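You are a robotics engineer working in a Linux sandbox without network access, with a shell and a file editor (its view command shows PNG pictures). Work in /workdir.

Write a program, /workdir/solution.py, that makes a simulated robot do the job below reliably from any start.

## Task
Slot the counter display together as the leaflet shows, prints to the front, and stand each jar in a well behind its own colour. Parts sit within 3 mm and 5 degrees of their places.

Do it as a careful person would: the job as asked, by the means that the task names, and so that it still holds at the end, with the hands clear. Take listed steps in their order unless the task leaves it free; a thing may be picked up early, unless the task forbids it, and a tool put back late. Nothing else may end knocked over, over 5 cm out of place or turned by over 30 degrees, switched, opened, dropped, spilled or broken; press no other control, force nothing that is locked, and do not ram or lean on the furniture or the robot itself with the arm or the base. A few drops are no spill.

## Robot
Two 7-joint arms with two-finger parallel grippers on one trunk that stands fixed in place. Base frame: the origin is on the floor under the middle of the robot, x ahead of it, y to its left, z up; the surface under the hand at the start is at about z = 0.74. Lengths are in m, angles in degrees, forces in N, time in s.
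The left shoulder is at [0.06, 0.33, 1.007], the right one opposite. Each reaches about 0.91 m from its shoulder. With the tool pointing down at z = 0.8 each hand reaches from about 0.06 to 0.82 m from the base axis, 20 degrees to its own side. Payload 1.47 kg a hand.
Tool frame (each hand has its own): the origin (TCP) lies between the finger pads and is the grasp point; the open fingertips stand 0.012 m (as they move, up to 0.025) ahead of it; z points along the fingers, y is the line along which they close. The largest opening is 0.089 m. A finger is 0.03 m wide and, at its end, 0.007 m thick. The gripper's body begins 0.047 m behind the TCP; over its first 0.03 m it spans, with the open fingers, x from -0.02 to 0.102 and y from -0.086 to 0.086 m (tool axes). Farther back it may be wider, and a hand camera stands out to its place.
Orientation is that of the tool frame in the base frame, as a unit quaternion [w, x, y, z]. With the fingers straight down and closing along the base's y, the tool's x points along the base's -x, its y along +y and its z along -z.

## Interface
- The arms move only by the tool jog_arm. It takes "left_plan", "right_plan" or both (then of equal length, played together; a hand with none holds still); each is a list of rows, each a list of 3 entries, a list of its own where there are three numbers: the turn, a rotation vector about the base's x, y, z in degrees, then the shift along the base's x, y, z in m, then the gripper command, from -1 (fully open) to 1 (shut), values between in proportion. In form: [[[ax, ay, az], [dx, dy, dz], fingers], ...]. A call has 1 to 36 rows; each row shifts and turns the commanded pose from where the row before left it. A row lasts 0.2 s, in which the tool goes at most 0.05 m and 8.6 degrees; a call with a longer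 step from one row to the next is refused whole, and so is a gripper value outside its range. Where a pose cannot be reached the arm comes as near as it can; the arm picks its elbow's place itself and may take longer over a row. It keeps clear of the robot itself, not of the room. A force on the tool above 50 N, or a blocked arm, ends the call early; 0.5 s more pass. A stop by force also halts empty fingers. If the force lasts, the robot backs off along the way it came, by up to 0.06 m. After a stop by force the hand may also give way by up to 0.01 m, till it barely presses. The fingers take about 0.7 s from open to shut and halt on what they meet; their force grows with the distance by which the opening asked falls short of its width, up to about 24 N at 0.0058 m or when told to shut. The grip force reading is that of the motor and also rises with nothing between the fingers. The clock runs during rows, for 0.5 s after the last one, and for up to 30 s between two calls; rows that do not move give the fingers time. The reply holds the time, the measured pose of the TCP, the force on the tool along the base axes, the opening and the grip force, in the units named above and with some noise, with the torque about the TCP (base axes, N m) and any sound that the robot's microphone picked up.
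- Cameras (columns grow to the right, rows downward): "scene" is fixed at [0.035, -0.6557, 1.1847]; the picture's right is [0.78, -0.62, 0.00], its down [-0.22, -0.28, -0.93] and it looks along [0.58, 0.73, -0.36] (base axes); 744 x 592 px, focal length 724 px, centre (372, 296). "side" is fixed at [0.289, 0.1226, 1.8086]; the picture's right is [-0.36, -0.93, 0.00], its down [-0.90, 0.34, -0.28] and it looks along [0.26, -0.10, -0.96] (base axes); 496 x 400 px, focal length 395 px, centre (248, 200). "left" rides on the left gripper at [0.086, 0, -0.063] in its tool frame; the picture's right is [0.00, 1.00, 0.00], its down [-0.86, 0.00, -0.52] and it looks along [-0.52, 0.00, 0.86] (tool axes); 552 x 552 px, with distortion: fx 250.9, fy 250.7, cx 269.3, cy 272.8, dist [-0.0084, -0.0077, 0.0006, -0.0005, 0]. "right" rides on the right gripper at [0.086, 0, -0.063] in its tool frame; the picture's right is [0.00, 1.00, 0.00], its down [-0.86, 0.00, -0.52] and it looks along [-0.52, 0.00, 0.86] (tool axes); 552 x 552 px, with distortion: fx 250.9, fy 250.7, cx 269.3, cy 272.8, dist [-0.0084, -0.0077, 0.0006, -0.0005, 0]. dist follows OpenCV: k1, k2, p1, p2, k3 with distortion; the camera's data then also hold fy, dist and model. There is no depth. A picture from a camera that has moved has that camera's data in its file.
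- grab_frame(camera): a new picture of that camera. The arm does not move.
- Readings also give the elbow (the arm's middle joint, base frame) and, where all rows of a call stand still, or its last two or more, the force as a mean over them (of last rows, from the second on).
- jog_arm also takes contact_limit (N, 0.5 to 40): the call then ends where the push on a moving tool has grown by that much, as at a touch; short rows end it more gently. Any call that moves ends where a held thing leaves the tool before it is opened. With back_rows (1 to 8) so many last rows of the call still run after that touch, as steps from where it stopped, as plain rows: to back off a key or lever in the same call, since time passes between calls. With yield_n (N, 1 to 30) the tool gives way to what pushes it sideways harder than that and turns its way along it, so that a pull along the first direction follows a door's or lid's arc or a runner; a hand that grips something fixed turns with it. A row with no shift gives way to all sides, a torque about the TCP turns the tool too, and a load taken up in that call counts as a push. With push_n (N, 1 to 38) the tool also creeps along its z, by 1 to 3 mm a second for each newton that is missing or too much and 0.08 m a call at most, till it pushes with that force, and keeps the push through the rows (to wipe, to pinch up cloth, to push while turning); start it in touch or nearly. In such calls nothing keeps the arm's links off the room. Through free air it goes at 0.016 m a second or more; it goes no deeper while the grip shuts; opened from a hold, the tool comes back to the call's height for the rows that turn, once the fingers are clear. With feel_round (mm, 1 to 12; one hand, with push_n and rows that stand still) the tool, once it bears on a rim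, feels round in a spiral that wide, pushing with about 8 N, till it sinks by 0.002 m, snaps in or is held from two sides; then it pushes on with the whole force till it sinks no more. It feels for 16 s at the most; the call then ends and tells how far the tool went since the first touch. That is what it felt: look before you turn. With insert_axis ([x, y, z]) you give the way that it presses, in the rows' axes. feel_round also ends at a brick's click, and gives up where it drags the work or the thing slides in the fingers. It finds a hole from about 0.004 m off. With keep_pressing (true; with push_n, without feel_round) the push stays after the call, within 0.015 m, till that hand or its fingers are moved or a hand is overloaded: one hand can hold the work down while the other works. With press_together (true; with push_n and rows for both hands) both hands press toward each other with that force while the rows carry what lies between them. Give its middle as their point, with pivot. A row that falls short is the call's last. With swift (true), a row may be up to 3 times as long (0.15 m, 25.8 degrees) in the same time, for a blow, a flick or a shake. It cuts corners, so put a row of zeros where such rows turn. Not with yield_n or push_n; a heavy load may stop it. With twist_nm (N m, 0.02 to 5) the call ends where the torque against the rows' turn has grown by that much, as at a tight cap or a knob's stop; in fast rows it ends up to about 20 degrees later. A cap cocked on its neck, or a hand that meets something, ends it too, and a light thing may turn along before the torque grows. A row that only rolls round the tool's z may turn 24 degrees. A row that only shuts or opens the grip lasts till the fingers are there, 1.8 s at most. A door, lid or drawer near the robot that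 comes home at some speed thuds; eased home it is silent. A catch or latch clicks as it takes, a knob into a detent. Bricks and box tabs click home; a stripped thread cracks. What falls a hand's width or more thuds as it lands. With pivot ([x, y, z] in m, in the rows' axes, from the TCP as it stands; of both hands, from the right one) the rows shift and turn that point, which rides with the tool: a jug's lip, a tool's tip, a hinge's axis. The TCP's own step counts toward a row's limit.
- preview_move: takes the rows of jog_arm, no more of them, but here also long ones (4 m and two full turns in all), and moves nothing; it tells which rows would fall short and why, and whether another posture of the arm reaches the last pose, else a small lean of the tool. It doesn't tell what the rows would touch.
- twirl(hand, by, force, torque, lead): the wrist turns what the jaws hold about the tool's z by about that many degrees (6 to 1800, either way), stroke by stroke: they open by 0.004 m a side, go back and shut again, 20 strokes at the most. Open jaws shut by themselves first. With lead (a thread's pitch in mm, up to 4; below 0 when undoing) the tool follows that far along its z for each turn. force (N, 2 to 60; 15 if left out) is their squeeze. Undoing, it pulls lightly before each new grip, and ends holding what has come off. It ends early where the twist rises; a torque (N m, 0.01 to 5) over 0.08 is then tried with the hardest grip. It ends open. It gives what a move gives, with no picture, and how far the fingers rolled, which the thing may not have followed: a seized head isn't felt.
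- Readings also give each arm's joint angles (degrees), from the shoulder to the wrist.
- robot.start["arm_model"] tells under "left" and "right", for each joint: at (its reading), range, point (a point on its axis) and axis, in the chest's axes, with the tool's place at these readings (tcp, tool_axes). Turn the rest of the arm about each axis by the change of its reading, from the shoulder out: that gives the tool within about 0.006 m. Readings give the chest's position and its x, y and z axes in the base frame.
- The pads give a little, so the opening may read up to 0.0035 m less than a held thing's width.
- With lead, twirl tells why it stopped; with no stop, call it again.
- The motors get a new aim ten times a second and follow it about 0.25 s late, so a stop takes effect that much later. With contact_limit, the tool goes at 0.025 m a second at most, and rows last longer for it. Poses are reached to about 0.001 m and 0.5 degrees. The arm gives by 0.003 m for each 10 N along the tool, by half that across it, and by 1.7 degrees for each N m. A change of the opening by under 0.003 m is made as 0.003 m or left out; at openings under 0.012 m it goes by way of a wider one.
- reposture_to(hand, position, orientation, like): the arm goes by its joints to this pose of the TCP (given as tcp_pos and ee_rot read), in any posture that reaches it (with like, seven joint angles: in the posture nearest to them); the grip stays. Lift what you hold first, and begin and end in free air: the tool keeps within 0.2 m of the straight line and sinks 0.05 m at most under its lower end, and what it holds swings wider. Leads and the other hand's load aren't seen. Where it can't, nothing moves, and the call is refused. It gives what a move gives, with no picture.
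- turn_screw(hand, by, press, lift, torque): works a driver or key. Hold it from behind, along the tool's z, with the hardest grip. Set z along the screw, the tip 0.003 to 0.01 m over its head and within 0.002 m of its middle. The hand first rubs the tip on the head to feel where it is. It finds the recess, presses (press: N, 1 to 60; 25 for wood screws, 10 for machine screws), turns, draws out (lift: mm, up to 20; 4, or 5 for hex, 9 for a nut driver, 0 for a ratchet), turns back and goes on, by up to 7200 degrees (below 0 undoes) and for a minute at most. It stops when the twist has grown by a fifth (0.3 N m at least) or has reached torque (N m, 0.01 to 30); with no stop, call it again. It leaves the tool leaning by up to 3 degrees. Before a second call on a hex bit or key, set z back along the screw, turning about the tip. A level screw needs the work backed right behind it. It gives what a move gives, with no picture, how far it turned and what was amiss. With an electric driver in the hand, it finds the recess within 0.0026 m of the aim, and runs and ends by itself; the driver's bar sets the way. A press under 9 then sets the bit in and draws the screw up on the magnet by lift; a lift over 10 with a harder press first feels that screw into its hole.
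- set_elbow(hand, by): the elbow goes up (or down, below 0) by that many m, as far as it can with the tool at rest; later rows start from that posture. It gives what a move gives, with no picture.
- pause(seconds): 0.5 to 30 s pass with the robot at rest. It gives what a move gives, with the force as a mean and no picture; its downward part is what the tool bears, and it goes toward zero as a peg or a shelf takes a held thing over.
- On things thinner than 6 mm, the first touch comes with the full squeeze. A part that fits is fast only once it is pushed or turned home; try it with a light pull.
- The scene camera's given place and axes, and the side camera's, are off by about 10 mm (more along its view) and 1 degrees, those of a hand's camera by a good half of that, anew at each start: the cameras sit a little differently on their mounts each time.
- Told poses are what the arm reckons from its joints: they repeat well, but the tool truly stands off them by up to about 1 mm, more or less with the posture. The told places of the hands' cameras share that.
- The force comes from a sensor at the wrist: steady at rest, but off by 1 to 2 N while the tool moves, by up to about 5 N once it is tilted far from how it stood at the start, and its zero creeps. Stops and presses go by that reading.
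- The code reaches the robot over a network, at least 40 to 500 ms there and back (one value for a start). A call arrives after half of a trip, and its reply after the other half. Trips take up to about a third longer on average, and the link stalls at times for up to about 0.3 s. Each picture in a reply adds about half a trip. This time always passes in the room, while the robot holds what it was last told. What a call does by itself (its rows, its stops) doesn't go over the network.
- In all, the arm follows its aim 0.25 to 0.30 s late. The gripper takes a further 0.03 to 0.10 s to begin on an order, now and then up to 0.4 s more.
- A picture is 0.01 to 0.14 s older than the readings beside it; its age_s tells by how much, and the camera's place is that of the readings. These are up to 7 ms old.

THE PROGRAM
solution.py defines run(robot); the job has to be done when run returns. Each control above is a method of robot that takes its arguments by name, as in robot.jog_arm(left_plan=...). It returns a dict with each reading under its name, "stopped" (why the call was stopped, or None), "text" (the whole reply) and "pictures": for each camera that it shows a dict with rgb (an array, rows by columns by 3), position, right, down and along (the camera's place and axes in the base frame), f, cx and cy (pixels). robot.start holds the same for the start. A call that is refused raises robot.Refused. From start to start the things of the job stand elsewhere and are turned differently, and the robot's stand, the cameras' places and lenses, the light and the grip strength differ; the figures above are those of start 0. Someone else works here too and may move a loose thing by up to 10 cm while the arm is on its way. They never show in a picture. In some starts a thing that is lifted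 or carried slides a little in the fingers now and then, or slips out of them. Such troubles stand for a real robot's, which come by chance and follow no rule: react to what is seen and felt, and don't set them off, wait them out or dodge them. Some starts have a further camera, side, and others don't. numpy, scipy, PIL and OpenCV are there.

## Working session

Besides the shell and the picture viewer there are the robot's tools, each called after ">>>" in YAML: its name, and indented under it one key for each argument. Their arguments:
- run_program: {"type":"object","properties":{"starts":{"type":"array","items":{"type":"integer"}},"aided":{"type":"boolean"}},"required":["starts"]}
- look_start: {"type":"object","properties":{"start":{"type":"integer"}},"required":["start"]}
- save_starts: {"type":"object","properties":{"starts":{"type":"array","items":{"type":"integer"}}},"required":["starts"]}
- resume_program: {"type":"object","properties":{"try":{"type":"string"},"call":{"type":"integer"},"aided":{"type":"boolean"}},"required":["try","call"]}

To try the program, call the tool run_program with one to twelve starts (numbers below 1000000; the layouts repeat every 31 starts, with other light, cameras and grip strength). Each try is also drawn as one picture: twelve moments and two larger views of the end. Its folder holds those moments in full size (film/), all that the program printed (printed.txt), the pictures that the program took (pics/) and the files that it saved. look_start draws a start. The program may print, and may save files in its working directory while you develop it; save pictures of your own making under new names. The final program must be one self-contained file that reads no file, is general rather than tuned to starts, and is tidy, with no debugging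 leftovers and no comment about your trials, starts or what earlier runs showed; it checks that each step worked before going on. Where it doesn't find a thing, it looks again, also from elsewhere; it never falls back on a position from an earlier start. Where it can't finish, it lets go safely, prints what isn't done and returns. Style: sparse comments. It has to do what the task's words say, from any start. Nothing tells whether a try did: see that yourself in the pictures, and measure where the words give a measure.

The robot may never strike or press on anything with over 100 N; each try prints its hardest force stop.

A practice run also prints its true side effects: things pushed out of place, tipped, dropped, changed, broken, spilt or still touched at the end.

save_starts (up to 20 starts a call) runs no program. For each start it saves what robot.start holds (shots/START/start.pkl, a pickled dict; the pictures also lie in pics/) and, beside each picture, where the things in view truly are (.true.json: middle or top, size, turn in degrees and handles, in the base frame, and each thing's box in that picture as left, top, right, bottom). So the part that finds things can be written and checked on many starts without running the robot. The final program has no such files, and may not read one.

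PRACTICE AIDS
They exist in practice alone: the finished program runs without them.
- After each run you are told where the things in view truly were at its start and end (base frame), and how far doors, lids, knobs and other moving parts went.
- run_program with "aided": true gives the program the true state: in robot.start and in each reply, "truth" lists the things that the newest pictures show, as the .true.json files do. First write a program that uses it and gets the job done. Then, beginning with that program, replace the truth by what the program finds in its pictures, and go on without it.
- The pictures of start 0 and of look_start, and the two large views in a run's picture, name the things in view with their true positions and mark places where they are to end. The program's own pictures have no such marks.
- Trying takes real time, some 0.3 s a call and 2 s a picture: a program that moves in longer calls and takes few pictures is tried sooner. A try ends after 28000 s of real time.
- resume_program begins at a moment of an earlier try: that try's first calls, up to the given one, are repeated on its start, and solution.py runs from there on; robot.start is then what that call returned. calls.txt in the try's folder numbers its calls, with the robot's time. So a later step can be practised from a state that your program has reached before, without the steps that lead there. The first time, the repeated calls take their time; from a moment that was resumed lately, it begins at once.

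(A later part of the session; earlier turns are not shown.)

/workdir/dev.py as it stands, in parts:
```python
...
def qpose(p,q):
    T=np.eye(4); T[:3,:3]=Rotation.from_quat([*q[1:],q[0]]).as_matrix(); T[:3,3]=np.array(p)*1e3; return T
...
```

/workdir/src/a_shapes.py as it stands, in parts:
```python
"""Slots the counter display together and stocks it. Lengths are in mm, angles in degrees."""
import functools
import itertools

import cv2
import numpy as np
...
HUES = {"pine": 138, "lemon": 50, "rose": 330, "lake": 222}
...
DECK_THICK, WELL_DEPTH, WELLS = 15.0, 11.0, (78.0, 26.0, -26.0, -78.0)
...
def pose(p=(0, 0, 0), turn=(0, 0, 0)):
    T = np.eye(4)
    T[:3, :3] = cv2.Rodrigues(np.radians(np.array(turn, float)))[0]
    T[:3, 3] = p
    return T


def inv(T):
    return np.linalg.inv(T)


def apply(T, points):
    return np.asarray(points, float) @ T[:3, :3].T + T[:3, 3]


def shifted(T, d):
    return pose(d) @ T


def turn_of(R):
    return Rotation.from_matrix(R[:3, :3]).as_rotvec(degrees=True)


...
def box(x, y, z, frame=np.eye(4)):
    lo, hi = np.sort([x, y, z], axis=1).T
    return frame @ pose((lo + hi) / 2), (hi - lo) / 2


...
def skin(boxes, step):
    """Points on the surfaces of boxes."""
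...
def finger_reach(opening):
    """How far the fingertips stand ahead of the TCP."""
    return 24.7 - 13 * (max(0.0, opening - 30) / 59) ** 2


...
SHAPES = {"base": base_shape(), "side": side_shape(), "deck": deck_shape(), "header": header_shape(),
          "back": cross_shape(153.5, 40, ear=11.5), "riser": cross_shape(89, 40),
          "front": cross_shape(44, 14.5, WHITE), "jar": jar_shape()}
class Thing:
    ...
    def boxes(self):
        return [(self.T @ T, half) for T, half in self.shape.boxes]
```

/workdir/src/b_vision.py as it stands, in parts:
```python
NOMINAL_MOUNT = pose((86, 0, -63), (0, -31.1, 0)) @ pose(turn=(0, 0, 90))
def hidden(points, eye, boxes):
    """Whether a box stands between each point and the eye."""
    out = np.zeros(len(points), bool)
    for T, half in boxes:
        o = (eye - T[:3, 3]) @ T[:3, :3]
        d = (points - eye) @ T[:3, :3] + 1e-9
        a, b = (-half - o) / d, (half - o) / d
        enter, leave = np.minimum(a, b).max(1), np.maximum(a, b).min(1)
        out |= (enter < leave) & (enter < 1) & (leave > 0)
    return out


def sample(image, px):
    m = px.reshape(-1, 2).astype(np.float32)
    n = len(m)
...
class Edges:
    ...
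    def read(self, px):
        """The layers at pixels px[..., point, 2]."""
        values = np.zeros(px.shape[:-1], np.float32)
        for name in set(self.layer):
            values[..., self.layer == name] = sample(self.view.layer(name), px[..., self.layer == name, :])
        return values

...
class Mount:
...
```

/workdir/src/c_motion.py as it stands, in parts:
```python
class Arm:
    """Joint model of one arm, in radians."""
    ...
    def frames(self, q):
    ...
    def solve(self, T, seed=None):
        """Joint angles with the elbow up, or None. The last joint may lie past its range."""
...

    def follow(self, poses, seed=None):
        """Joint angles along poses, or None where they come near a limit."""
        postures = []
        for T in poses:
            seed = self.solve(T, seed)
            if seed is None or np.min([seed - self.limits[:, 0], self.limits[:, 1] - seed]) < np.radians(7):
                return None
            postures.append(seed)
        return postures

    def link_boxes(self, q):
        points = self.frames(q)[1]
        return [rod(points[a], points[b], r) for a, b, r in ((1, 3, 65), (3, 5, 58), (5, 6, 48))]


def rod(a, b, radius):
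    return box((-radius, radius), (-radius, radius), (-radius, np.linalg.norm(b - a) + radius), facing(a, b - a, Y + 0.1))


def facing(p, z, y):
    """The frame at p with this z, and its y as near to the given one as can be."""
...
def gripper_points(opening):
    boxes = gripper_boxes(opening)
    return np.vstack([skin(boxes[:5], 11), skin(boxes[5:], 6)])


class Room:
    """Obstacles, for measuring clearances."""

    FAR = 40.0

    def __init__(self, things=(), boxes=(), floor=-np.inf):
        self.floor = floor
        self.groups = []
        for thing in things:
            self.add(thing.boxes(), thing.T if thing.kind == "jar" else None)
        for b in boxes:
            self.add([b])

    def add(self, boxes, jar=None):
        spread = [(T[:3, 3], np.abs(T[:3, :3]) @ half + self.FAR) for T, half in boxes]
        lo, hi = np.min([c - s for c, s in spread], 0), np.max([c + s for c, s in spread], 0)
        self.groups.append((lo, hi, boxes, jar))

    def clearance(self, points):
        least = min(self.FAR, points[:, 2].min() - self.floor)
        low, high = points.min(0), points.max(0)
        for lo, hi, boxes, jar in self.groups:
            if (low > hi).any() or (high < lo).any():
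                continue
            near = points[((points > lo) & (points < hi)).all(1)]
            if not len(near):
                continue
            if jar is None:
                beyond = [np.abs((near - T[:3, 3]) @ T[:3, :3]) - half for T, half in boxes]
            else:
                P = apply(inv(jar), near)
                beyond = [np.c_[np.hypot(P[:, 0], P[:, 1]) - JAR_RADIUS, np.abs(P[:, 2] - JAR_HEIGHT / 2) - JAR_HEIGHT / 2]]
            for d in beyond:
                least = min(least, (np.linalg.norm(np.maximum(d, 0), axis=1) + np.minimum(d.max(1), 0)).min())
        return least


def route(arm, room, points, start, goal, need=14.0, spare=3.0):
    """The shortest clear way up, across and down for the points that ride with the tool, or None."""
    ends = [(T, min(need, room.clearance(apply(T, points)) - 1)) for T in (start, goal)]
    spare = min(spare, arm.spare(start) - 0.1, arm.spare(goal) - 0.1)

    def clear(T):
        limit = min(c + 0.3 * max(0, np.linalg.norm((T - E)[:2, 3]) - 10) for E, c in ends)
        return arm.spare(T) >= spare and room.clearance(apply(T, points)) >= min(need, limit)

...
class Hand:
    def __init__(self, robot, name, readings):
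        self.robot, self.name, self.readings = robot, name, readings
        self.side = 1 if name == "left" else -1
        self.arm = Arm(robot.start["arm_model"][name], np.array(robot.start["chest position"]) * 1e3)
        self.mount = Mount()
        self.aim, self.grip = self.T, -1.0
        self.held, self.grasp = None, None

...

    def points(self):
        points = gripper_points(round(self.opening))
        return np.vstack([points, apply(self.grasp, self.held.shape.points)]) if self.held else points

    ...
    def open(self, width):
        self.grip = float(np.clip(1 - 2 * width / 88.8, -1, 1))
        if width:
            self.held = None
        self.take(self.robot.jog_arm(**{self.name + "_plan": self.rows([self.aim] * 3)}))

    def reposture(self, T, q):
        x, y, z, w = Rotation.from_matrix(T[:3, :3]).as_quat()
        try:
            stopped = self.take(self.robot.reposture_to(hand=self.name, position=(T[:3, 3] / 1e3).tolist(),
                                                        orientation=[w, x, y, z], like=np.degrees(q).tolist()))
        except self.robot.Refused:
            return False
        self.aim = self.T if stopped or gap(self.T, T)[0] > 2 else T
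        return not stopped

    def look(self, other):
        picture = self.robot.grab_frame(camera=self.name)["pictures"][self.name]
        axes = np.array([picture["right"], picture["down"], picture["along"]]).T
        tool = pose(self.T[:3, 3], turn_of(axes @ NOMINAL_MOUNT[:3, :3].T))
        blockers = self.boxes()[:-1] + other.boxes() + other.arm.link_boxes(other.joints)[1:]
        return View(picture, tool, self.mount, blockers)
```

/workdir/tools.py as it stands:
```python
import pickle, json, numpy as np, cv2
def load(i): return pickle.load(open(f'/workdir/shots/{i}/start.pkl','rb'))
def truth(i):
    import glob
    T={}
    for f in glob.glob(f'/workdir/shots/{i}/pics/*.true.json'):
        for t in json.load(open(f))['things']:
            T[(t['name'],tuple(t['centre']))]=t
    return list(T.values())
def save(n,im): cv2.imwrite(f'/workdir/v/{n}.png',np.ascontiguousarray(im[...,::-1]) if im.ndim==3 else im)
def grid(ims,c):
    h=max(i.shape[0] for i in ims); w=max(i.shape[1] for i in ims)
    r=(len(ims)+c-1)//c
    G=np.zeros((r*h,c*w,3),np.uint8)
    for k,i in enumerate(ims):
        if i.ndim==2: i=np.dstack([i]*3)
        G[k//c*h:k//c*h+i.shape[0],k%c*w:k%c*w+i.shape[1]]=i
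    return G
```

View /workdir/start0/pics/000_scene.png

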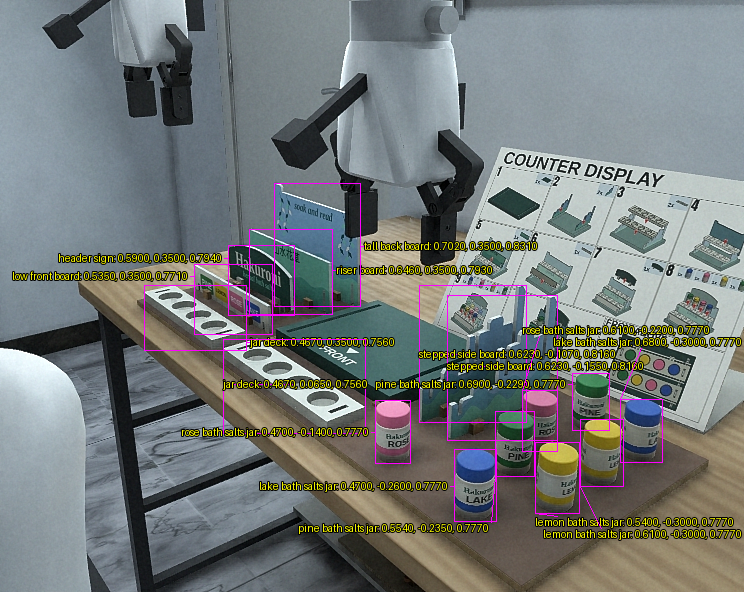

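```bash
cd /workdir; df -h . | tail -1; python3 - <<'E'
from tools import *
np.set_printoptions(precision=0,suppress=True,linewidth=200)
for i in range(31):
    st=load(i); T=truth(i)
    b=[t for t in T if t['name']=='tall back board'] or [t for t in T if t['name']=='riser board']
    print(i,np.array(b[0]['centre'])*1e3,b[0]['name'][:4],b[0]['foot_top_z'][0],len(T),'L',np.array(st['left_tcp_pos'])*1e3,'R',np.array(st['right_tcp_pos'])*1e3,int(st['left_joint angles'][6]),int(st['right_joint angles'][6]),np.array(st['chest position'])*1e3, set(t['yaw'] for t in T if 'board' in t['name'] or 'header' in t['name']))
E
ls runs/004_start0 | head -20; ls runs/004_start0/pics | head -5; head -5 runs/004_start0/calls.txt | cut -c1-200
```

```text
/dev/vda        252G  1.7G   80G   3% /
0 [702. 350. 831.] tall 0.749 16 L [ 364.  145. 1094.] R [ 411. -213. 1021.] -140 -145 [  -0.   -0. 1007.] {-90.0}
1 [702. 350. 831.] tall 0.749 16 L [ 444.  133. 1039.] R [ 420. -194. 1023.] -150 -145 [  -0.    0. 1007.] {-90.0}
2 [702. 450. 831.] tall 0.749 16 L [ 357.  161. 1100.] R [ 445. -129. 1027.] -139 -148 [   0.   -0. 1007.] {-90.0}
3 [752. 350. 831.] tall 0.749 16 L [ 446.  121. 1046.] R [ 492. -285. 1028.] -149 -147 [  -0.   -0. 1007.] {-90.0}
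4 [752. 250. 831.] tall 0.749 16 L [ 389.   44. 1084.] R [ 402. -333. 1100.] -139 -130 [  -0.    0. 1007.] {-90.0}
5 [802. 350. 831.] tall 0.749 16 L [ 446.  124. 1033.] R [ 459. -193. 1000.] -149 -136 [  -0.    0. 1007.] {-90.0}
6 [752. 350. 831.] tall 0.749 16 L [ 437.  152. 1041.] R [ 438. -284. 1046.] -150 -141 [   0.    0. 1007.] {-90.0}
7 [752. 300. 831.] tall 0.749 16 L [ 455.   84. 1051.] R [ 421. -328. 1036.] -148 152 [  -0.    0. 1007.] {-90.0}
8 [752. 350. 831.] tall 0.749 16 L [ 376.  107. 1086.] R [ 413. -209. 1091.] -141 -133 [  -0.    0. 1007.] {-90.0}
9 [752. 300. 831.] tall 0.749 16 L [ 450.  106. 1051.] R [ 409. -217. 1046.] -150 -138 [  -0.   -0. 1007.] {-90.0}
10 [702. 250. 831.] tall 0.749 16 L [ 390.   32. 1095.] R [ 418. -339. 1075.] -137 151 [  -0.   -0. 1007.] {-90.0}
11 [702. 350. 831.] tall 0.749 16 L [ 365.  142. 1080.] R [ 412. -210. 1042.] -144 -145 [   0.   -0. 1007.] {-90.0}
12 [702. 300. 831.] tall 0.749 16 L [ 388.   54. 1072.] R [ 487. -278. 1017.] -140 -159 [  -0.    0. 1007.] {-90.0}
13 [752. 450. 831.] tall 0.749 16 L [ 414.  208. 1079.] R [ 462. -654. 1097.] -136 139 [   0.   -0. 1007.] {-90.0}
14 [702. 300. 831.] tall 0.749 16 L [ 442.  137. 1008.] R [ 401. -231. 1070.] -151 -139 [  -0.    0. 1007.] {-90.0}
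15 [652. 300. 831.] tall 0.749 16 L [ 387.   61. 1060.] R [ 385. -257. 1097.] -140 -139 [  -0.   -0. 1007.] {-90.0}
16 [752. 400. 831.] tall 0.749 16 L [ 417.  202. 1021.] R [ 438. -151. 1033.] -155 -141 [  -0.   -0. 1007.] {-90.0}
17 [802. 250. 831.] tall 0.749 16 L [ 382.   83. 1080.] R [ 466. -418. 1012.] -142 156 [   0.   -0. 1007.] {-90.0}
18 [702. 350. 831.] tall 0.749 16 L [ 439.  148. 1025.] R [ 394. -242. 1052.] -152 -145 [  -0.    0. 1007.] {-90.0}
19 [702. 300. 831.] tall 0.749 16 L [ 386.   62. 1068.] R [ 368. -280. 1086.] -141 -139 [   0.   -0. 1007.] {-90.0}
20 [702. 400. 831.] tall 0.749 16 L [ 433.  163. 1015.] R [ 435. -158. 1030.] -152 -140 [  -0.   -0. 1007.] {-90.0}
21 [702. 300. 831.] tall 0.749 16 L [ 389.   42. 1100.] R [ 382. -260. 1100.] -139 -139 [   0.   -0. 1007.] {-90.0}
22 [652. 450. 831.] tall 0.749 16 L [ 428.  176. 1008.] R [ 441. -138. 1044.] -153 -142 [  -0.    0. 1007.] {-90.0}
23 [752. 350. 831.] tall 0.749 16 L [448. 118. 992.] R [ 476. -292. 1034.] -150 -145 [  -0.   -0. 1007.] {-90.0}
24 [702. 350. 831.] tall 0.749 16 L [ 492.  101. 1002.] R [ 432. -287. 1019.] -151 -139 [   0.    0. 1007.] {-90.0}
25 [652. 350. 831.] tall 0.749 16 L [ 371.  127. 1076.] R [ 448. -290. 1007.] -143 -147 [   0.   -0. 1007.] {-90.0}
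26 [652. 300. 831.] tall 0.749 16 L [ 457.   72. 1013.] R [ 473. -383.  992.] -147 161 [   0.   -0. 1007.] {-90.0}
27 [652. 250. 831.] tall 0.749 16 L [ 388.   55. 1100.] R [ 456. -376. 1046.] -140 158 [   0.    0. 1007.] {-90.0}
28 [752. 400. 831.] tall 0.749 16 L [ 417.  201. 1030.] R [ 433. -165. 1032.] -155 -140 [   0.    0. 1007.] {-90.0}
29 [752. 250. 831.] tall 0.749 16 L [ 390.   40. 1076.] R [ 454. -307. 1017.] -139 -155 [  -0.   -0. 1007.] {-90.0}
30 [652. 300. 831.] tall 0.749 16 L [ 382.   87. 1070.] R [ 418. -334. 1048.] -140 -155 [   0.   -0. 1007.] {-90.0}
calls.txt
film
film.png
l00.pkl
l01.pkl
l02.pkl
l03.pkl
l04.pkl
l05.pkl
l06.pkl
l07.pkl
l08.pkl
l09.pkl
l10.pkl
l11.pkl
l12.pkl
l13.pkl
l14.pkl
pics
printed.txt
000_left.json
000_left.png
000_right.json
000_right.png
000_scene.json
1 2.6 s jog_arm
2 5.2 s jog_arm
3 6.7 s pause
4 7.2 s grab_frame
5 10.8 s jog_arm
```

```bash
cd /workdir; cat > /tmp/x.py <<'E'
import sys; sys.path.insert(0,'/workdir')
from t1 import *
st=load(0); 
for h in ('right','left'):
    A=Arm(st['arm_model'][h],np.array(st['chest position'])*1e3)
    for f in sorted(glob.glob(f'/workdir/runs/004_start0/{h[0]}[0-9][0-9].pkl'))[::2]:
        s=pickle.load(open(f,'rb'))['state']; T=qpose(s[h+'_tcp_pos'],s[h+'_ee_rot'])
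        q=A.solve(T); print(f[-7:-4],np.array(s[h+'_joint angles']).round(),None if q is None else np.degrees(q).round())
E
python3 /tmp/x.py
```

```text
r00 [  41.   22.  -36.   81.   14.   90. -175.] [  13.   19.    0.   82.    2.   89. -167.]
r02 [  22.   53.   11.   27.   -4.  109. -152.] [  24.   53.    1.   27.    4.  109. -154.]
r04 [  33.   30.    8.   90.   -8.   57. -135.] [  40.   30.   -0.   90.   -3.   57. -138.]
r06 [ -12.   78.  112.   78.  -83.  118. -175.] [ 33.  23.  -0.  84.  -3.  76. 149.]
r08 [ 13.  71.  99.  49. -81. 109. -85.] [  42.   42.   -0.   54.   -0.   84. -108.]
r10 [ 27.  45.   7.  68. -22.  80. -51.] [ 33.  44.  -2.  69. -16.  78. -54.]
r12 [  11.   30.   21.   78.  -11.   74. -103.] [  26.   28.   -0.   78.   -0.   73. -109.]
r14 [ -57.   62.  100.  104.  -60.   92. -175.] [ 10.   8.   0. 109.   0.  63. 145.]
r16 [ -61.   99.  110.  131.  -98.  106. -114.] [  15.   -1.   -0.  138.   -8.   28. -159.]
r18 [ -18.  100.  104.   83.  -78.  112. -109.] [  29.   39.    1.   89.   12.   74. -156.]
l00 [ 125.  -40.  -98.   80.  -36.  101. -158.] [ -2.  16.  -0.  83.  -0.  91. 178.]
l02 [ 165.  -69. -100.   71.  -59.   94. -127.] [  25.   40.    0.   75.    4.   75. -157.]
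l04 [ 154.  -85.  -57.   88.  -86.  126. -175.] [ 22.  13.  -0.  94.  -3.  75. 143.]
l06 [152. -86. -70.  89. -95. 123. -32.] [ 22.  24.  -1.  94. -15.  68. -63.]
l08 [144. -83. -59.  98. -88. 122. -73.] [  20.    6.   -1.  105.  -10.   65. -112.]
l10 [ 103.  -94.  -81.  145. -108.   89. -114.] [   6.    0.    1.  151.  -30.    5. -144.]
l12 [ 100. -108.  -53.  123.  -89.  116. -175.] [-17.  -7.   0. 130.  13.  47. 123.]
l14 [ 146.  -75.  -68.   55.  -84.  125. -153.] [ -2.  35.  -0.  60.  -0.  94. 178.]
```

```bash
cd /workdir; python3 - <<'E'
import re
p='src/b_vision.py'; s=open(p).read()
s=s.replace('''    out = np.zeros(len(points), bool)
    for T, half in boxes:
        o = (eye - T[:3, 3]) @ T[:3, :3]
        d = (points - eye) @ T[:3, :3] + 1e-9
''','''    out = np.zeros(len(points), bool)
    if not len(points):
        return out
    rays = points - eye
    centres = np.array([T[:3, 3] for T, _ in boxes]) - eye
    radii = np.linalg.norm([half for _, half in boxes], axis=1)
    along = np.clip(centres @ rays.T / (rays ** 2).sum(1), 0, 1)
    nearest = np.linalg.norm(along[..., None] * rays - centres[:, None], axis=2).min(1)
    for T, half in itertools.compress(boxes, nearest < radii):
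        o = (eye - T[:3, 3]) @ T[:3, :3]
        d = rays @ T[:3, :3] + 1e-9
''')
open(p,'w').write(s)
p='src/a_shapes.py'; s=open(p).read()
s=s.replace('''import functools
import itertools
''','''import functools
import itertools
from collections import namedtuple
''')
open(p,'w').write(s)
p='src/c_motion.py'; s=open(p).read()
s=s.replace('''    def follow(self, poses, seed=None):
        """Joint angles along poses, or None where they come near a limit."""
        postures = []
        for T in poses:
            seed = self.solve(T, seed)
            if seed is None or np.min([seed - self.limits[:, 0], self.limits[:, 1] - seed]) < np.radians(7):
                return None
            postures.append(seed)
        return postures
''','''    def margin(self, q):
        """Degrees to the nearest joint limit."""
        return -180 if q is None else np.degrees(np.min([q - self.limits[:, 0], self.limits[:, 1] - q]))

    def follow(self, poses, q):
        """Joint angles along poses, or None where they come near a limit."""
        postures, least = [], min(4, self.margin(self.solve(poses[0], q)) - 1)
        for T in poses:
            q = self.solve(T, q)
            if q is None or self.margin(q) < least:
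                return None
            postures.append(q)
        return postures
''')
s=s.replace('''        return [rod(points[a], points[b], r) for a, b, r in ((1, 3, 65), (3, 5, 58), (5, 6, 48))]
''','''        return [rod(points[a], points[b], r) for a, b, r in ((1, 3, 60), (3, 5, 52), (5, 6, 45))]

    def link_points(self, q):
        return skin(self.link_boxes(q)[1:], 36)
''')
s=s.replace('''        self.mount = Mount()
''','''        self.mount, self.other = Mount(), None
''')
s=s.replace('''    def points(self):
        points = gripper''','''    def bulk(self):
        """Boxes round the hand and its arm, with some room to spare."""
        return [(T, half + 12) for T, half in self.boxes() + self.arm.link_boxes(self.joints)]

    def points(self):
        points = gripper''')
s=s.replace('''    def reposture(self, T, q):
''','''    def ready(self, roll):
        """A pose out of the way, with the last joint near this angle, and its posture."""
        q = self.arm.solve(facing((370, 410 * self.side, 1090), -Z, Y))
        q[6] = np.clip(roll, -2.6, 2.6)
        return self.arm.frames(q)[0], q

    def reposture(self, T, q):
''')
s=s.replace('''    def look(self, other):
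''','''    def look(self):
''').replace("other.boxes() + other.arm.link_boxes(other.joints)[1:]","self.other.boxes() + self.other.arm.link_boxes(self.other.joints)[1:]")
open(p,'w').write(s)
E
cat > src/d_grasps.py <<'E'


# closing: the thing's axis that the fingers shut along; mouth, hover: heights over the seat;
# pivot: height in the thing about which it may lean as it goes in
Handling = namedtuple("Handling", "closing width depths openings mouth hover pivot")
HANDLING = {"side": Handling(Y, 5, (14, 22, 30), (13, 22), 14, 24, None),
            "deck": Handling(X, 54, (8, 11.5), (60, 66, 76), 13, 24, None),
            "back": Handling(X, 5, (14, 22, 30), (13, 22, 36), 40, 100, 48),
            "riser": Handling(X, 5, (10, 14, 18), (13, 22), 40, 100, None),
            "front": Handling(X, 5, (7, 8.5), (13, 22), 15.5, 54, None),
            "header": Handling(X, 5, (14, 22, 30), (13, 22), 16, 36, 10),
            "jar": Handling(Y, 36, (12, 16, 22), (41, 48, 58), 11, 28, None)}
Grip = namedtuple("Grip", "cost tool depth")
Site = namedtuple("Site", "cost stance opening rise roll")
Plan = namedtuple("Plan", "cost hand thing grip take put")
APPROACH = 22


@functools.lru_cache(None)
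def grips(kind):
    """Poses of the tool on a thing, the surest first."""
    shape, how = SHAPES[kind], HANDLING[kind]
    along = X + Y - how.closing
    places = shape.points @ along
    middle = np.average([T[:3, 3] @ along for T, _ in shape.boxes], weights=[h.prod() for _, h in shape.boxes])
    reach = finger_reach(how.width)
    pad = np.stack(np.meshgrid(np.arange(-14, 15, 2), 0, reach - np.arange(1, 34, 2)), -1).reshape(-1, 3)
    stations = {"jar": [0], "side": [15, 25, 35, 45]}.get(kind, np.arange(-84, 85, 21))
    found = []
    for s, depth, tilt, flip in itertools.product(stations, how.depths, range(-75, 76, 15), (1, -1)):
        if tilt < 0 and kind in ("jar", "side"):
            continue
        z = np.sin(np.radians(tilt)) * along - np.cos(np.radians(tilt)) * Z
        top = shape.points[np.abs(places - s) < 6, 2].max()
        tip = (s + 8 * (kind == "jar") * z @ along) * along + (top - depth) * Z
        tool = facing(tip - reach * z, z, flip * how.closing)
        P = apply(tool, pad)
        area = 4 * np.any([(np.abs(apply(inv(T), P)) <= half).all(1) for T, half in shape.boxes], 0).sum()
        if area > 150:
            found.append(Grip(500 / area + abs(s - middle) / 60 + (tilt / 50) ** 2, tool, depth + 16 * abs(z @ along)))
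    return sorted(found, key=lambda grip: grip.cost)


def stances(kind, taking):
    """Ways a thing may stand for the hand, as (cost, its pose in its own frame, least rise)."""
    how = HANDLING[kind]
    if kind == "jar":
        yaws = range(-105, 106, 15) if taking else range(-40, 41, 8)
        return [(abs(a) / 90, pose(turn=(0, 0, a)), 0) for a in yaws]
    found = [(0, np.eye(4), 0)]
    if kind == "deck":
        found.append((0, pose(turn=(0, 0, 180)), 0))
    for lean in (2, 3.5) if how.pivot else ():
        pivot = pose((0, 0, 4 if taking else how.pivot))
        rise = 0 if taking else max(0, how.mouth - 4 - 1 / np.tan(np.radians(lean)))
        found.append((1.5 * lean, pivot @ pose(turn=(0, -lean, 0)) @ inv(pivot), rise))
    return found


def reach_cost(arm, T, above):
    spare = min(arm.spare(T), arm.spare(shifted(T, above * Z)))
    return np.inf if spare < 2 else max(0, 35 - spare) ** 2 / 400


def best_site(arm, room, thing, T, grip, taking, budget):
    """The cheapest way to take the thing from T, or to leave it there; None if over the budget."""
    how, best = HANDLING[thing.kind], None
    above = grip.depth + APPROACH if taking else how.hover
    options = [(cost + reach_cost(arm, shifted(T @ stance @ grip.tool, rise * Z), above - rise), stance, rise)
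               for cost, stance, rise in stances(thing.kind, taking)]
    for cost, stance, least in sorted(options, key=lambda option: option[0]):
        if cost >= budget:
            break
        tool = T @ stance @ grip.tool
        q = arm.solve(shifted(tool, least * Z))
        if arm.margin(q) < 8 or apply(tool, gripper_points(how.width))[:, 2].min() < room.floor + 2.5:
            continue
        cost += max(0, 25 - arm.margin(q)) / 10
        itself = Room([Thing(thing.kind, T if taking else T @ stance)])
        rises = [0] if taking else np.arange(least, how.mouth - 4, 1.5)
        for opening, rise in itertools.product(how.openings if taking else how.openings[:1], rises):
            if cost + rise / 6 >= budget:
                continue
            points = apply(tool, gripper_points(opening))
            clear = room.clearance(points + rise * Z, floor=False)
            if clear < 1.5 or cost + rise / 6 + 6 / clear >= budget:
                continue
            own = itself.clearance(points)
            clear = min(clear, *(room.clearance(points + (rise + h) * Z, floor=False) for h in (12, 24, 40)))
            total = cost + rise / 6 + 6 / max(clear, 0.1) + 6 * taking / max(own, 0.1)
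            if min(clear, own) >= 1.5 and total < budget and room.clearance(arm.link_points(q)) > 10:
                best, budget = Site(total, stance, opening, rise, q[6]), total
    return best


def best_plan(hands, choices, seat):
    """Which hand takes which thing, and how. choices pairs each thing with the room round it."""
    best, budget = None, 40
    for grip, hand, (thing, room) in itertools.product(grips(choices[0][0].kind), hands, choices):
        put = best_site(hand.arm, room, thing, seat, grip, False, budget - grip.cost - 0.5)
        take = put and best_site(hand.arm, room, thing, thing.T, grip, True, budget - grip.cost - put.cost)
        if take:
            cost = grip.cost + put.cost + take.cost + 4 * (abs(take.roll - put.roll) > 2.5)
            if cost < budget:
                best, budget = Plan(cost, hand, thing, grip, take, put), cost
    return best


def gaze(target, azimuth, elevation, distance, spin):
    """The tool pose whose camera sees the target clear of the fingers."""
    out = pose(turn=(0, 0, azimuth))[:3, :3] @ pose(turn=(0, -elevation, 0))[:3, 0]
    sight = facing(target + distance * out, -out, np.cross(out, Z)) @ pose(turn=(0, 0, spin))
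    return sight @ inv(pose(NOMINAL_MOUNT[:3, 3], (0, -17, 0)))
E
python3 - <<'E'
p='/workdir/src/c_motion.py'; s=open(p).read()
s=s.replace('''    def clearance(self, points):
        least = min(self.FAR, points[:, 2].min() - self.floor)
        low, high = points.min(0), points.max(0)
''','''    def clearance(self, points, floor=True):
        low, high = points.min(0), points.max(0)
        least = min(self.FAR, low[2] - self.floor) if floor else self.FAR
''')
open(p,'w').write(s)
E
cat > t5.py <<'E'
from dev import *
import time,sys
KIND={'stepped side board':'side','jar deck':'deck','low front board':'front','riser board':'riser','tall back board':'back','header sign':'header'}
def world(i):
    th=[]
    for t in truth(i):
        k=KIND.get(t['name'],'jar'); c=np.array(t['centre'])*1e3
        yaw=0 if k=='jar' else (t['yaw']+180)%180-90
        th.append(Thing(k,pose((c[0],c[1],749),(0,0,yaw)),t['name'].split()[0] if k=='jar' else None))
    b=[t for t in th if t.kind=='back'][0].T
    return Thing('base',pose((b[0,3]-82,b[1,3]-285,769))),th
class H: 
    def __init__(s,st,n): s.name=n; s.arm=Arm(st['arm_model'][n],np.array(st['chest position'])*1e3)
if __name__=='__main__':
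  print(len(gripper_points(13)))
  for i in map(int,sys.argv[1:]):
    st=load(i); hands=[H(st,'left'),H(st,'right')]; base,th=world(i); B=base.T
    fix=[box((-12,12),(-75,75),(0,12),t.T) if t.kind!='side' else box((-64,64),(-12,12),(0,12),t.T) for t in th if t.kind not in('jar','deck')]
    steps=[('side',None,pose((0,110,-14))),('side',None,pose((0,-110,-14))),('deck',None,pose((-38.5,0,30))),('deck',None,pose((35,0,75))),('back',None,pose((68,0,0))),('riser',None,pose((2,0,0))),('front',None,pose((-70.5,0,0))),('header',None,pose((68,0,137.5)))]
    steps+=[('jar',c,pose((x,y,z))) for x,z in((35,79),(-38.5,34)) for y,c in zip(WELLS,HUES)]
    print('start',i,B[:2,3])
    for k,c,S in steps:
        t0=time.time()
        ch=[(t,Room([base]+[o for o in th if o is not t],fix,749)) for t in th if t.kind==k and t.colour==c and not t.placed]
        p=best_plan(hands,ch,B@S)
        if p is None: print('  ',k,'NONE'); t=ch[0][0]
        else:
            t=p.thing; g=p.grip.tool; tilt=np.degrees(np.arctan2(g[0,2]+g[1,2],-g[2,2])); tip=apply(g,(0,0,24.7))
            print('  %-6s %-5s c%.1f tip%s tilt%3.0f cam%+d take c%.1f w%d %s J7 %d sp%d| put c%.1f h%.1f %s J7 %d sp%d %.1fs'%(k,p.hand.name,p.cost,tip.round(),tilt,np.sign(g[0,0]+g[1,0]),p.take.cost,p.take.opening,turn_of(p.take.stance)[1:].round(),np.degrees(p.take.roll),p.hand.arm.spare(t.T@p.take.stance@g),p.put.cost,p.put.rise,turn_of(p.put.stance)[1:].round(),np.degrees(p.put.roll),p.hand.arm.spare(B@S@p.put.stance@g),time.time()-t0))
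        t.T=B@S; t.placed=True
E
python3 t5.py 0 17
```

```text
2364
start 0 [620.  65.]
  side   left  c2.2 tip[15.  0. 59.] tilt 15 cam+1 take c1.1 w22 [0. 0.] J7 45 sp51| put c0.2 h0.0 [0. 0.] J7 22 sp191 1.2s
  side   right c1.8 tip[15.  0. 59.] tilt  0 cam+1 take c0.9 w22 [0. 0.] J7 16 sp115| put c0.1 h0.0 [0. 0.] J7 26 sp77 0.3s
  deck   left  c2.7 tip[0. 0. 1.] tilt  0 cam+1 take c1.1 w76 [0. 0.] J7 87 sp316| put c0.2 h0.0 [0. 0.] J7 116 sp135 1.8s
  deck   left  c2.9 tip[0. 0. 1.] tilt  0 cam+1 take c1.3 w76 [0. 0.] J7 123 sp238| put c0.2 h0.0 [0. 0.] J7 113 sp63 1.0s
  back   left  c1.7 tip[  0.   0. 124.] tilt-30 cam-1 take c0.5 w36 [0. 0.] J7 -111 sp53| put c0.2 h0.0 [0. 0.] J7 -90 sp72 0.3s
  riser  left  c6.4 tip[ 0.  0. 79.] tilt  0 cam+1 take c0.9 w22 [0. 0.] J7 88 sp130| put c3.8 h16.5 [0. 0.] J7 115 sp91 13.6s
  front  left  c8.7 tip[ 0.  0. 37.] tilt  0 cam+1 take c2.5 w22 [0. 0.] J7 87 sp246| put c4.2 h10.5 [0. 0.] J7 118 sp163 7.9s
  header left  c1.9 tip[ 0.  0. 60.] tilt-30 cam+1 take c0.9 w22 [0. 0.] J7 55 sp169| put c0.2 h0.0 [0. 0.] J7 94 sp53 0.5s
  jar    right c2.9 tip[ 4.  0. 35.] tilt 30 cam+1 take c1.1 w58 [0. 0.] J7 23 sp205| put c0.7 h0.0 [0. 0.] J7 57 sp51 7.4s
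  jar    right c4.4 tip[ 2.  0. 45.] tilt 15 cam+1 take c0.9 w58 [0. 0.] J7 5 sp238| put c2.1 h3.0 [ 0. 16.] J7 23 sp43 15.2s
  jar    left  c4.2 tip[ 2.  0. 45.] tilt 15 cam-1 take c0.7 w58 [0. 0.] J7 -115 sp141| put c2.1 h6.0 [0. 8.] J7 -137 sp99 15.9s
  jar    right c4.2 tip[ 2.  0. 45.] tilt 15 cam+1 take c0.7 w58 [0. 0.] J7 4 sp168| put c2.1 h3.0 [ 0. 16.] J7 15 sp99 17.8s
  jar    right c2.8 tip[ 2.  0. 35.] tilt 15 cam+1 take c1.4 w58 [ 0. 45.] J7 -54 sp274| put c0.5 h0.0 [0. 8.] J7 42 sp69 4.2s
  jar    right c4.2 tip[ 2.  0. 45.] tilt 15 cam+1 take c0.7 w58 [0. 0.] J7 6 sp308| put c2.1 h3.0 [ 0. 16.] J7 29 sp107 7.6s
  jar    right c4.2 tip[ 2.  0. 45.] tilt 15 cam+1 take c0.7 w58 [0. 0.] J7 17 sp227| put c2.1 h3.0 [ 0. 16.] J7 26 sp140 7.2s
  jar    left  c4.2 tip[ 2.  0. 45.] tilt 15 cam-1 take c0.7 w58 [0. 0.] J7 -114 sp41| put c2.1 h3.0 [ 0. 16.] J7 -117 sp133 7.5s
start 17 [720. -35.]
  side   right c2.5 tip[25.  0. 72.] tilt 30 cam+1 take c1.0 w22 [0. 0.] J7 22 sp149| put c0.2 h0.0 [0. 0.] J7 48 sp35 1.1s
  side   right c1.9 tip[15.  0. 59.] tilt 15 cam+1 take c0.9 w22 [0. 0.] J7 8 sp108| put c0.1 h0.0 [0. 0.] J7 20 sp87 0.2s
  deck   right c2.9 tip[0. 0. 1.] tilt  0 cam+1 take c1.3 w76 [0. 0.] J7 -59 sp137| put c0.2 h0.0 [0. 0.] J7 -64 sp33 1.8s
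   deck NONE
   back NONE
  riser  left  c9.3 tip[ 0.  0. 79.] tilt-45 cam-1 take c1.2 w22 [0. 0.] J7 -111 sp28| put c6.2 h27.0 [0. 0.] J7 -96 sp38 13.3s
  front  left  c8.8 tip[ 0. 63. 37.] tilt  0 cam+1 take c1.5 w22 [0. 0.] J7 91 sp146| put c4.2 h10.5 [0. 0.] J7 117 sp58 5.7s
   header NONE
  jar    right c2.6 tip[ 4.  0. 35.] tilt 30 cam+1 take c0.9 w58 [0. 0.] J7 1 sp125| put c0.7 h0.0 [0. 0.] J7 43 sp36 2.4s
  jar    right c4.4 tip[ 4.  0. 45.] tilt 30 cam+1 take c0.9 w58 [0. 0.] J7 -15 sp191| put c2.0 h3.0 [ 0. 16.] J7 15 sp73 10.5s
  jar    right c4.3 tip[ 4.  0. 45.] tilt 30 cam+1 take c0.7 w58 [0. 0.] J7 49 sp325| put c2.0 h3.0 [ 0. 16.] J7 9 sp94 9.9s
  jar    right c4.2 tip[ 2.  0. 45.] tilt 15 cam+1 take c0.7 w58 [0. 0.] J7 -7 sp66| put c2.1 h3.0 [ 0. 16.] J7 1 sp48 9.6s
  jar    right c3.0 tip[ 2.  0. 35.] tilt 15 cam+1 take c1.6 w48 [0. 0.] J7 0 sp219| put c0.5 h0.0 [0. 8.] J7 28 sp55 3.3s
  jar    right c4.2 tip[ 2.  0. 45.] tilt 15 cam+1 take c0.7 w58 [0. 0.] J7 -10 sp204| put c2.1 h3.0 [ 0. 16.] J7 14 sp83 6.4s
  jar    right c4.2 tip[ 2.  0. 45.] tilt 15 cam+1 take c0.7 w58 [0. 0.] J7 1 sp139| put c2.1 h3.0 [ 0. 16.] J7 9 sp106 6.6s
  jar    right c4.2 tip[ 2.  0. 45.] tilt 15 cam+1 take c0.7 w58 [0. 0.] J7 -5 sp278| put c2.1 h3.0 [ 0. 16.] J7 4 sp125 6.6s
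```

```bash
cd /workdir; python3 - <<'E'
p='/workdir/src/c_motion.py'; s=open(p).read()
a=s.index('class Room:'); b=s.index('def route(')
s=s[:a]+'''class Room:
    """Obstacles, for measuring clearances."""

    FAR = 24.0

    def __init__(self, things=(), boxes=(), floor=-np.inf):
        self.floor = floor
        solids = [(b, False) for thing in things if thing.kind != "jar" for b in thing.boxes()]
        solids += [(box((-JAR_RADIUS, JAR_RADIUS), (-JAR_RADIUS, JAR_RADIUS), (0, JAR_HEIGHT), thing.T), True)
                   for thing in things if thing.kind == "jar"]
        self.solids = solids + [(b, False) for b in boxes]
        centres = np.array([T[:3, 3] for (T, _), _ in self.solids]).reshape(-1, 3)
        spreads = np.array([np.abs(T[:3, :3]) @ half for (T, half), _ in self.solids]).reshape(-1, 3)
        self.low, self.high = centres - spreads, centres + spreads

    def clearance(self, points, floor=True):
        """Least distance of the points from anything, below zero inside it, FAR at most."""
        P = np.ascontiguousarray(points.T)
        low, high = P.min(1), P.max(1)
        least = min(self.FAR, low[2] - self.floor) if floor else self.FAR
        apart = np.maximum(self.low - high, low - self.high).max(1)
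        for k in np.argsort(apart):
            if apart[k] >= least or least < -3:
                break
            near = P[:, P[2] < self.high[k, 2] + max(least, 0)]
            if near.size:
                (T, half), is_round = self.solids[k]
                d = np.abs(T[:3, :3].T @ (near - T[:3, 3:]))
                d = np.array([np.hypot(d[0], d[1]), d[2]]) - half[1:, None] if is_round else d - half[:, None]
                depth = d.max(0).min()
                if depth < least:
                    least = min(least, depth if depth < 0 else np.sqrt((np.maximum(d, 0) ** 2).sum(0).min()))
        return least


'''+s[b:]
open(p,'w').write(s)
p='/workdir/src/d_grasps.py'; s=open(p).read()
a=s.index('def best_site('); b=s.index('def gaze(')
s=s[:a]+'''def best_site(arm, room, thing, T, grip, taking, budget):
    """The cheapest way to take the thing from T, or to leave it there; None if over the budget."""
    how, best = HANDLING[thing.kind], None
    above = grip.depth + APPROACH if taking else how.hover
    options = [(cost + reach_cost(arm, shifted(T @ stance @ grip.tool, rise * Z), above - rise), stance, rise)
               for cost, stance, rise in stances(thing.kind, taking)]
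    for cost, stance, least in sorted(options, key=lambda option: option[0]):
        tool = T @ stance @ grip.tool
        if cost >= budget or apply(tool, gripper_points(how.width))[:, 2].min() < room.floor + 2.5:
            break
        itself, q = Room([Thing(thing.kind, T if taking else T @ stance)]), None
        for opening in how.openings[::-1] if taking else how.openings[:1]:
            points = apply(tool, gripper_points(opening))
            own, rise = itself.clearance(points), least
            fixed = cost + taking * 6 / max(own, 0.1)
            while own >= 1.5 and rise <= (0 if taking else how.mouth - 4) and fixed + rise / 6 < budget:
                clear = room.clearance(points + rise * Z, floor=False)
                if clear >= 1.5 and fixed + rise / 6 + 7 / clear < budget:
                    q = arm.solve(shifted(tool, least * Z)) if q is None else q
                    if arm.margin(q) < 8 or room.clearance(arm.link_points(q)) < 10:
                        break
                    clear = min(clear, *(room.clearance(points + (rise + h) * Z, floor=False) for h in (14, 32)))
                    total = fixed + rise / 6 + 7 / max(clear, 0.1) + max(0, 25 - arm.margin(q)) / 10
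                    if clear >= 1.5 and total < budget:
                        best, budget = Site(total, stance, opening, rise, q[6]), total
                rise += max(1.5, 2 - clear)
    return best


def best_plan(hands, choices, seat):
    """Which hand takes which thing, and how. choices pairs each thing with the room round it."""
    best, budget, patience = None, 30, np.inf
    for grip, hand in itertools.product(grips(choices[0][0].kind), hands):
        thing, room = choices[0]
        put = best_site(hand.arm, room, thing, seat, grip, False, budget - grip.cost - 0.6)
        for thing, room in choices if put else ():
            take = best_site(hand.arm, room, thing, thing.T, grip, True, budget - grip.cost - put.cost)
            cost = take and grip.cost + put.cost + take.cost + 4 * (abs(take.roll - put.roll) > 2.5)
            if take and cost < budget:
                best, budget, patience = Plan(cost, hand, thing, grip, take, put), cost, 40 * cost
        patience -= 1
        if patience < 0:
            break
    return best


'''+s[b:]
s=s.replace('range(-40, 41, 8)','range(-24, 25, 8)').replace('(60, 66, 76), 13, 24, None)','(60, 66, 76), 13, 22, 8)')
open(p,'w').write(s)
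E
python3 t5.py 0 5 | cut -c1-150
```

```text
2364
start 0 [620.  65.]
  side   left  c2.3 tip[25.  0. 72.] tilt 15 cam+1 take c1.1 w22 [0. 0.] J7 44 sp42| put c0.3 h0.0 [0. 0.] J7 21 sp180 0.3s
  side   right c2.0 tip[15.  0. 59.] tilt  0 cam+1 take c1.0 w22 [0. 0.] J7 16 sp115| put c0.3 h0.0 [0. 0.] J7 26 sp77 0.1s
  deck   left  c2.9 tip[0. 0. 1.] tilt  0 cam+1 take c1.2 w76 [0. 0.] J7 87 sp316| put c0.3 h0.0 [0. 0.] J7 116 sp135 0.3s
  deck   left  c3.1 tip[0. 0. 1.] tilt  0 cam+1 take c1.4 w76 [0. 0.] J7 123 sp238| put c0.3 h0.0 [0. 0.] J7 113 sp63 0.3s
  back   left  c1.8 tip[  0.   0. 124.] tilt-30 cam-1 take c0.7 w36 [0. 0.] J7 -111 sp53| put c0.3 h0.0 [0. 0.] J7 -90 sp72 0.2s
  riser  left  c6.7 tip[ 0.  0. 79.] tilt  0 cam+1 take c1.0 w22 [0. 0.] J7 88 sp130| put c4.0 h17.5 [0. 0.] J7 115 sp91 0.3s
  front  left  c9.3 tip[  0. -63.  37.] tilt  0 cam+1 take c1.6 w22 [0. 0.] J7 95 sp244| put c4.5 h10.5 [0. 0.] J7 123 sp130 0.4s
  header left  c2.2 tip[ 0.  0. 60.] tilt-30 cam+1 take c1.0 w22 [0. 0.] J7 55 sp169| put c0.3 h0.0 [0. 0.] J7 94 sp53 0.3s
  jar    right c3.1 tip[ 4.  0. 35.] tilt 30 cam+1 take c1.2 w58 [0. 0.] J7 23 sp205| put c0.8 h0.0 [0. 0.] J7 57 sp51 0.5s
  jar    right c4.6 tip[ 2.  0. 45.] tilt 15 cam+1 take c0.9 w58 [0. 0.] J7 5 sp238| put c2.3 h6.0 [0. 8.] J7 32 sp39 0.6s
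  jar    left  c4.6 tip[ 2.  0. 45.] tilt 15 cam-1 take c0.8 w58 [0. 0.] J7 -115 sp141| put c2.3 h6.0 [0. 8.] J7 -137 sp99 0.6s
  jar    left  c4.6 tip[ 2.  0. 45.] tilt 15 cam-1 take c0.8 w58 [0. 0.] J7 -114 sp41| put c2.3 h6.0 [0. 8.] J7 -133 sp73 0.6s
  jar    right c2.9 tip[ 2.  0. 35.] tilt 15 cam+1 take c1.5 w58 [ 0. 45.] J7 -54 sp274| put c0.6 h0.0 [0. 8.] J7 42 sp69 0.6s
  jar    right c4.6 tip[ 2.  0. 45.] tilt 15 cam+1 take c0.8 w58 [0. 0.] J7 6 sp308| put c2.3 h6.0 [0. 8.] J7 39 sp103 0.5s
  jar    right c4.6 tip[ 2.  0. 45.] tilt 15 cam+1 take c0.8 w58 [0. 0.] J7 17 sp227| put c2.3 h6.0 [0. 8.] J7 36 sp136 0.5s
  jar    right c4.6 tip[ 2.  0. 45.] tilt 15 cam+1 take c0.8 w58 [0. 0.] J7 4 sp168| put c2.3 h6.0 [0. 8.] J7 32 sp166 0.5s
start 5 [720.  65.]
  side   left  c3.2 tip[15.  0. 67.] tilt 45 cam+1 take c1.2 w22 [0. 0.] J7 74 sp58| put c0.3 h0.0 [0. 0.] J7 45 sp195 0.4s
  side   right c2.1 tip[15.  0. 59.] tilt 15 cam+1 take c1.0 w22 [0. 0.] J7 19 sp88| put c0.3 h0.0 [0. 0.] J7 28 sp51 0.1s
  deck   left  c2.5 tip[0. 0. 1.] tilt  0 cam+1 take c0.8 w76 [0. 0.] J7 90 sp240| put c0.3 h0.0 [0. 0.] J7 113 sp45 0.1s
  deck   left  c7.2 tip[  0. -62.   5.] tilt 15 cam-1 take c1.5 w76 [  0. 180.] J7 89 sp200| put c2.6 h0.0 [  0. 180.] J7 98 sp9 0.9s
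   back NONE
  riser  left  c10.0 tip[ 0.  0. 79.] tilt-30 cam+1 take c2.3 w22 [0. 0.] J7 71 sp17| put c5.9 h22.5 [0. 0.] J7 89 sp45 0.4s
  front  left  c9.3 tip[  0. -63.  37.] tilt  0 cam+1 take c1.6 w22 [0. 0.] J7 94 sp145| put c4.5 h10.5 [0. 0.] J7 119 sp45 0.3s
   header NONE
  jar    left  c3.2 tip[ 4.  0. 35.] tilt 30 cam+1 take c1.3 w58 [  0. -15.] J7 46 sp30| put c0.8 h0.0 [0. 0.] J7 28 sp116 0.3s
  jar    right c5.2 tip[ 6.  0. 45.] tilt 45 cam+1 take c0.9 w58 [0. 0.] J7 9 sp231| put c2.3 h3.0 [ 0. 16.] J7 38 sp69 0.5s
  jar    left  c4.6 tip[ 4.  0. 45.] tilt 30 cam-1 take c0.8 w58 [0. 0.] J7 -105 sp117| put c2.2 h3.0 [ 0. 16.] J7 -121 sp56 0.4s
  jar    right c4.6 tip[ 4.  0. 45.] tilt 30 cam+1 take c0.8 w58 [0. 0.] J7 39 sp329| put c2.2 h3.0 [ 0. 16.] J7 14 sp74 0.4s
  jar    right c2.6 tip[ 4.  0. 35.] tilt 30 cam+1 take c1.0 w58 [0. 0.] J7 17 sp123| put c0.6 h0.0 [0. 8.] J7 46 sp47 0.3s
  jar    right c4.6 tip[ 4.  0. 45.] tilt 30 cam+1 take c0.8 w58 [0. 0.] J7 9 sp264| put c2.2 h3.0 [ 0. 16.] J7 32 sp87 0.4s
  jar    right c4.6 tip[ 2.  0. 45.] tilt 15 cam+1 take c0.8 w58 [0. 0.] J7 13 sp129| put c2.3 h6.0 [0. 8.] J7 28 sp56 0.4s
  jar    right c4.6 tip[ 2.  0. 45.] tilt 15 cam+1 take c0.8 w58 [0. 0.] J7 2 sp77| put c2.3 h6.0 [0. 8.] J7 24 sp82 0.5s
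```

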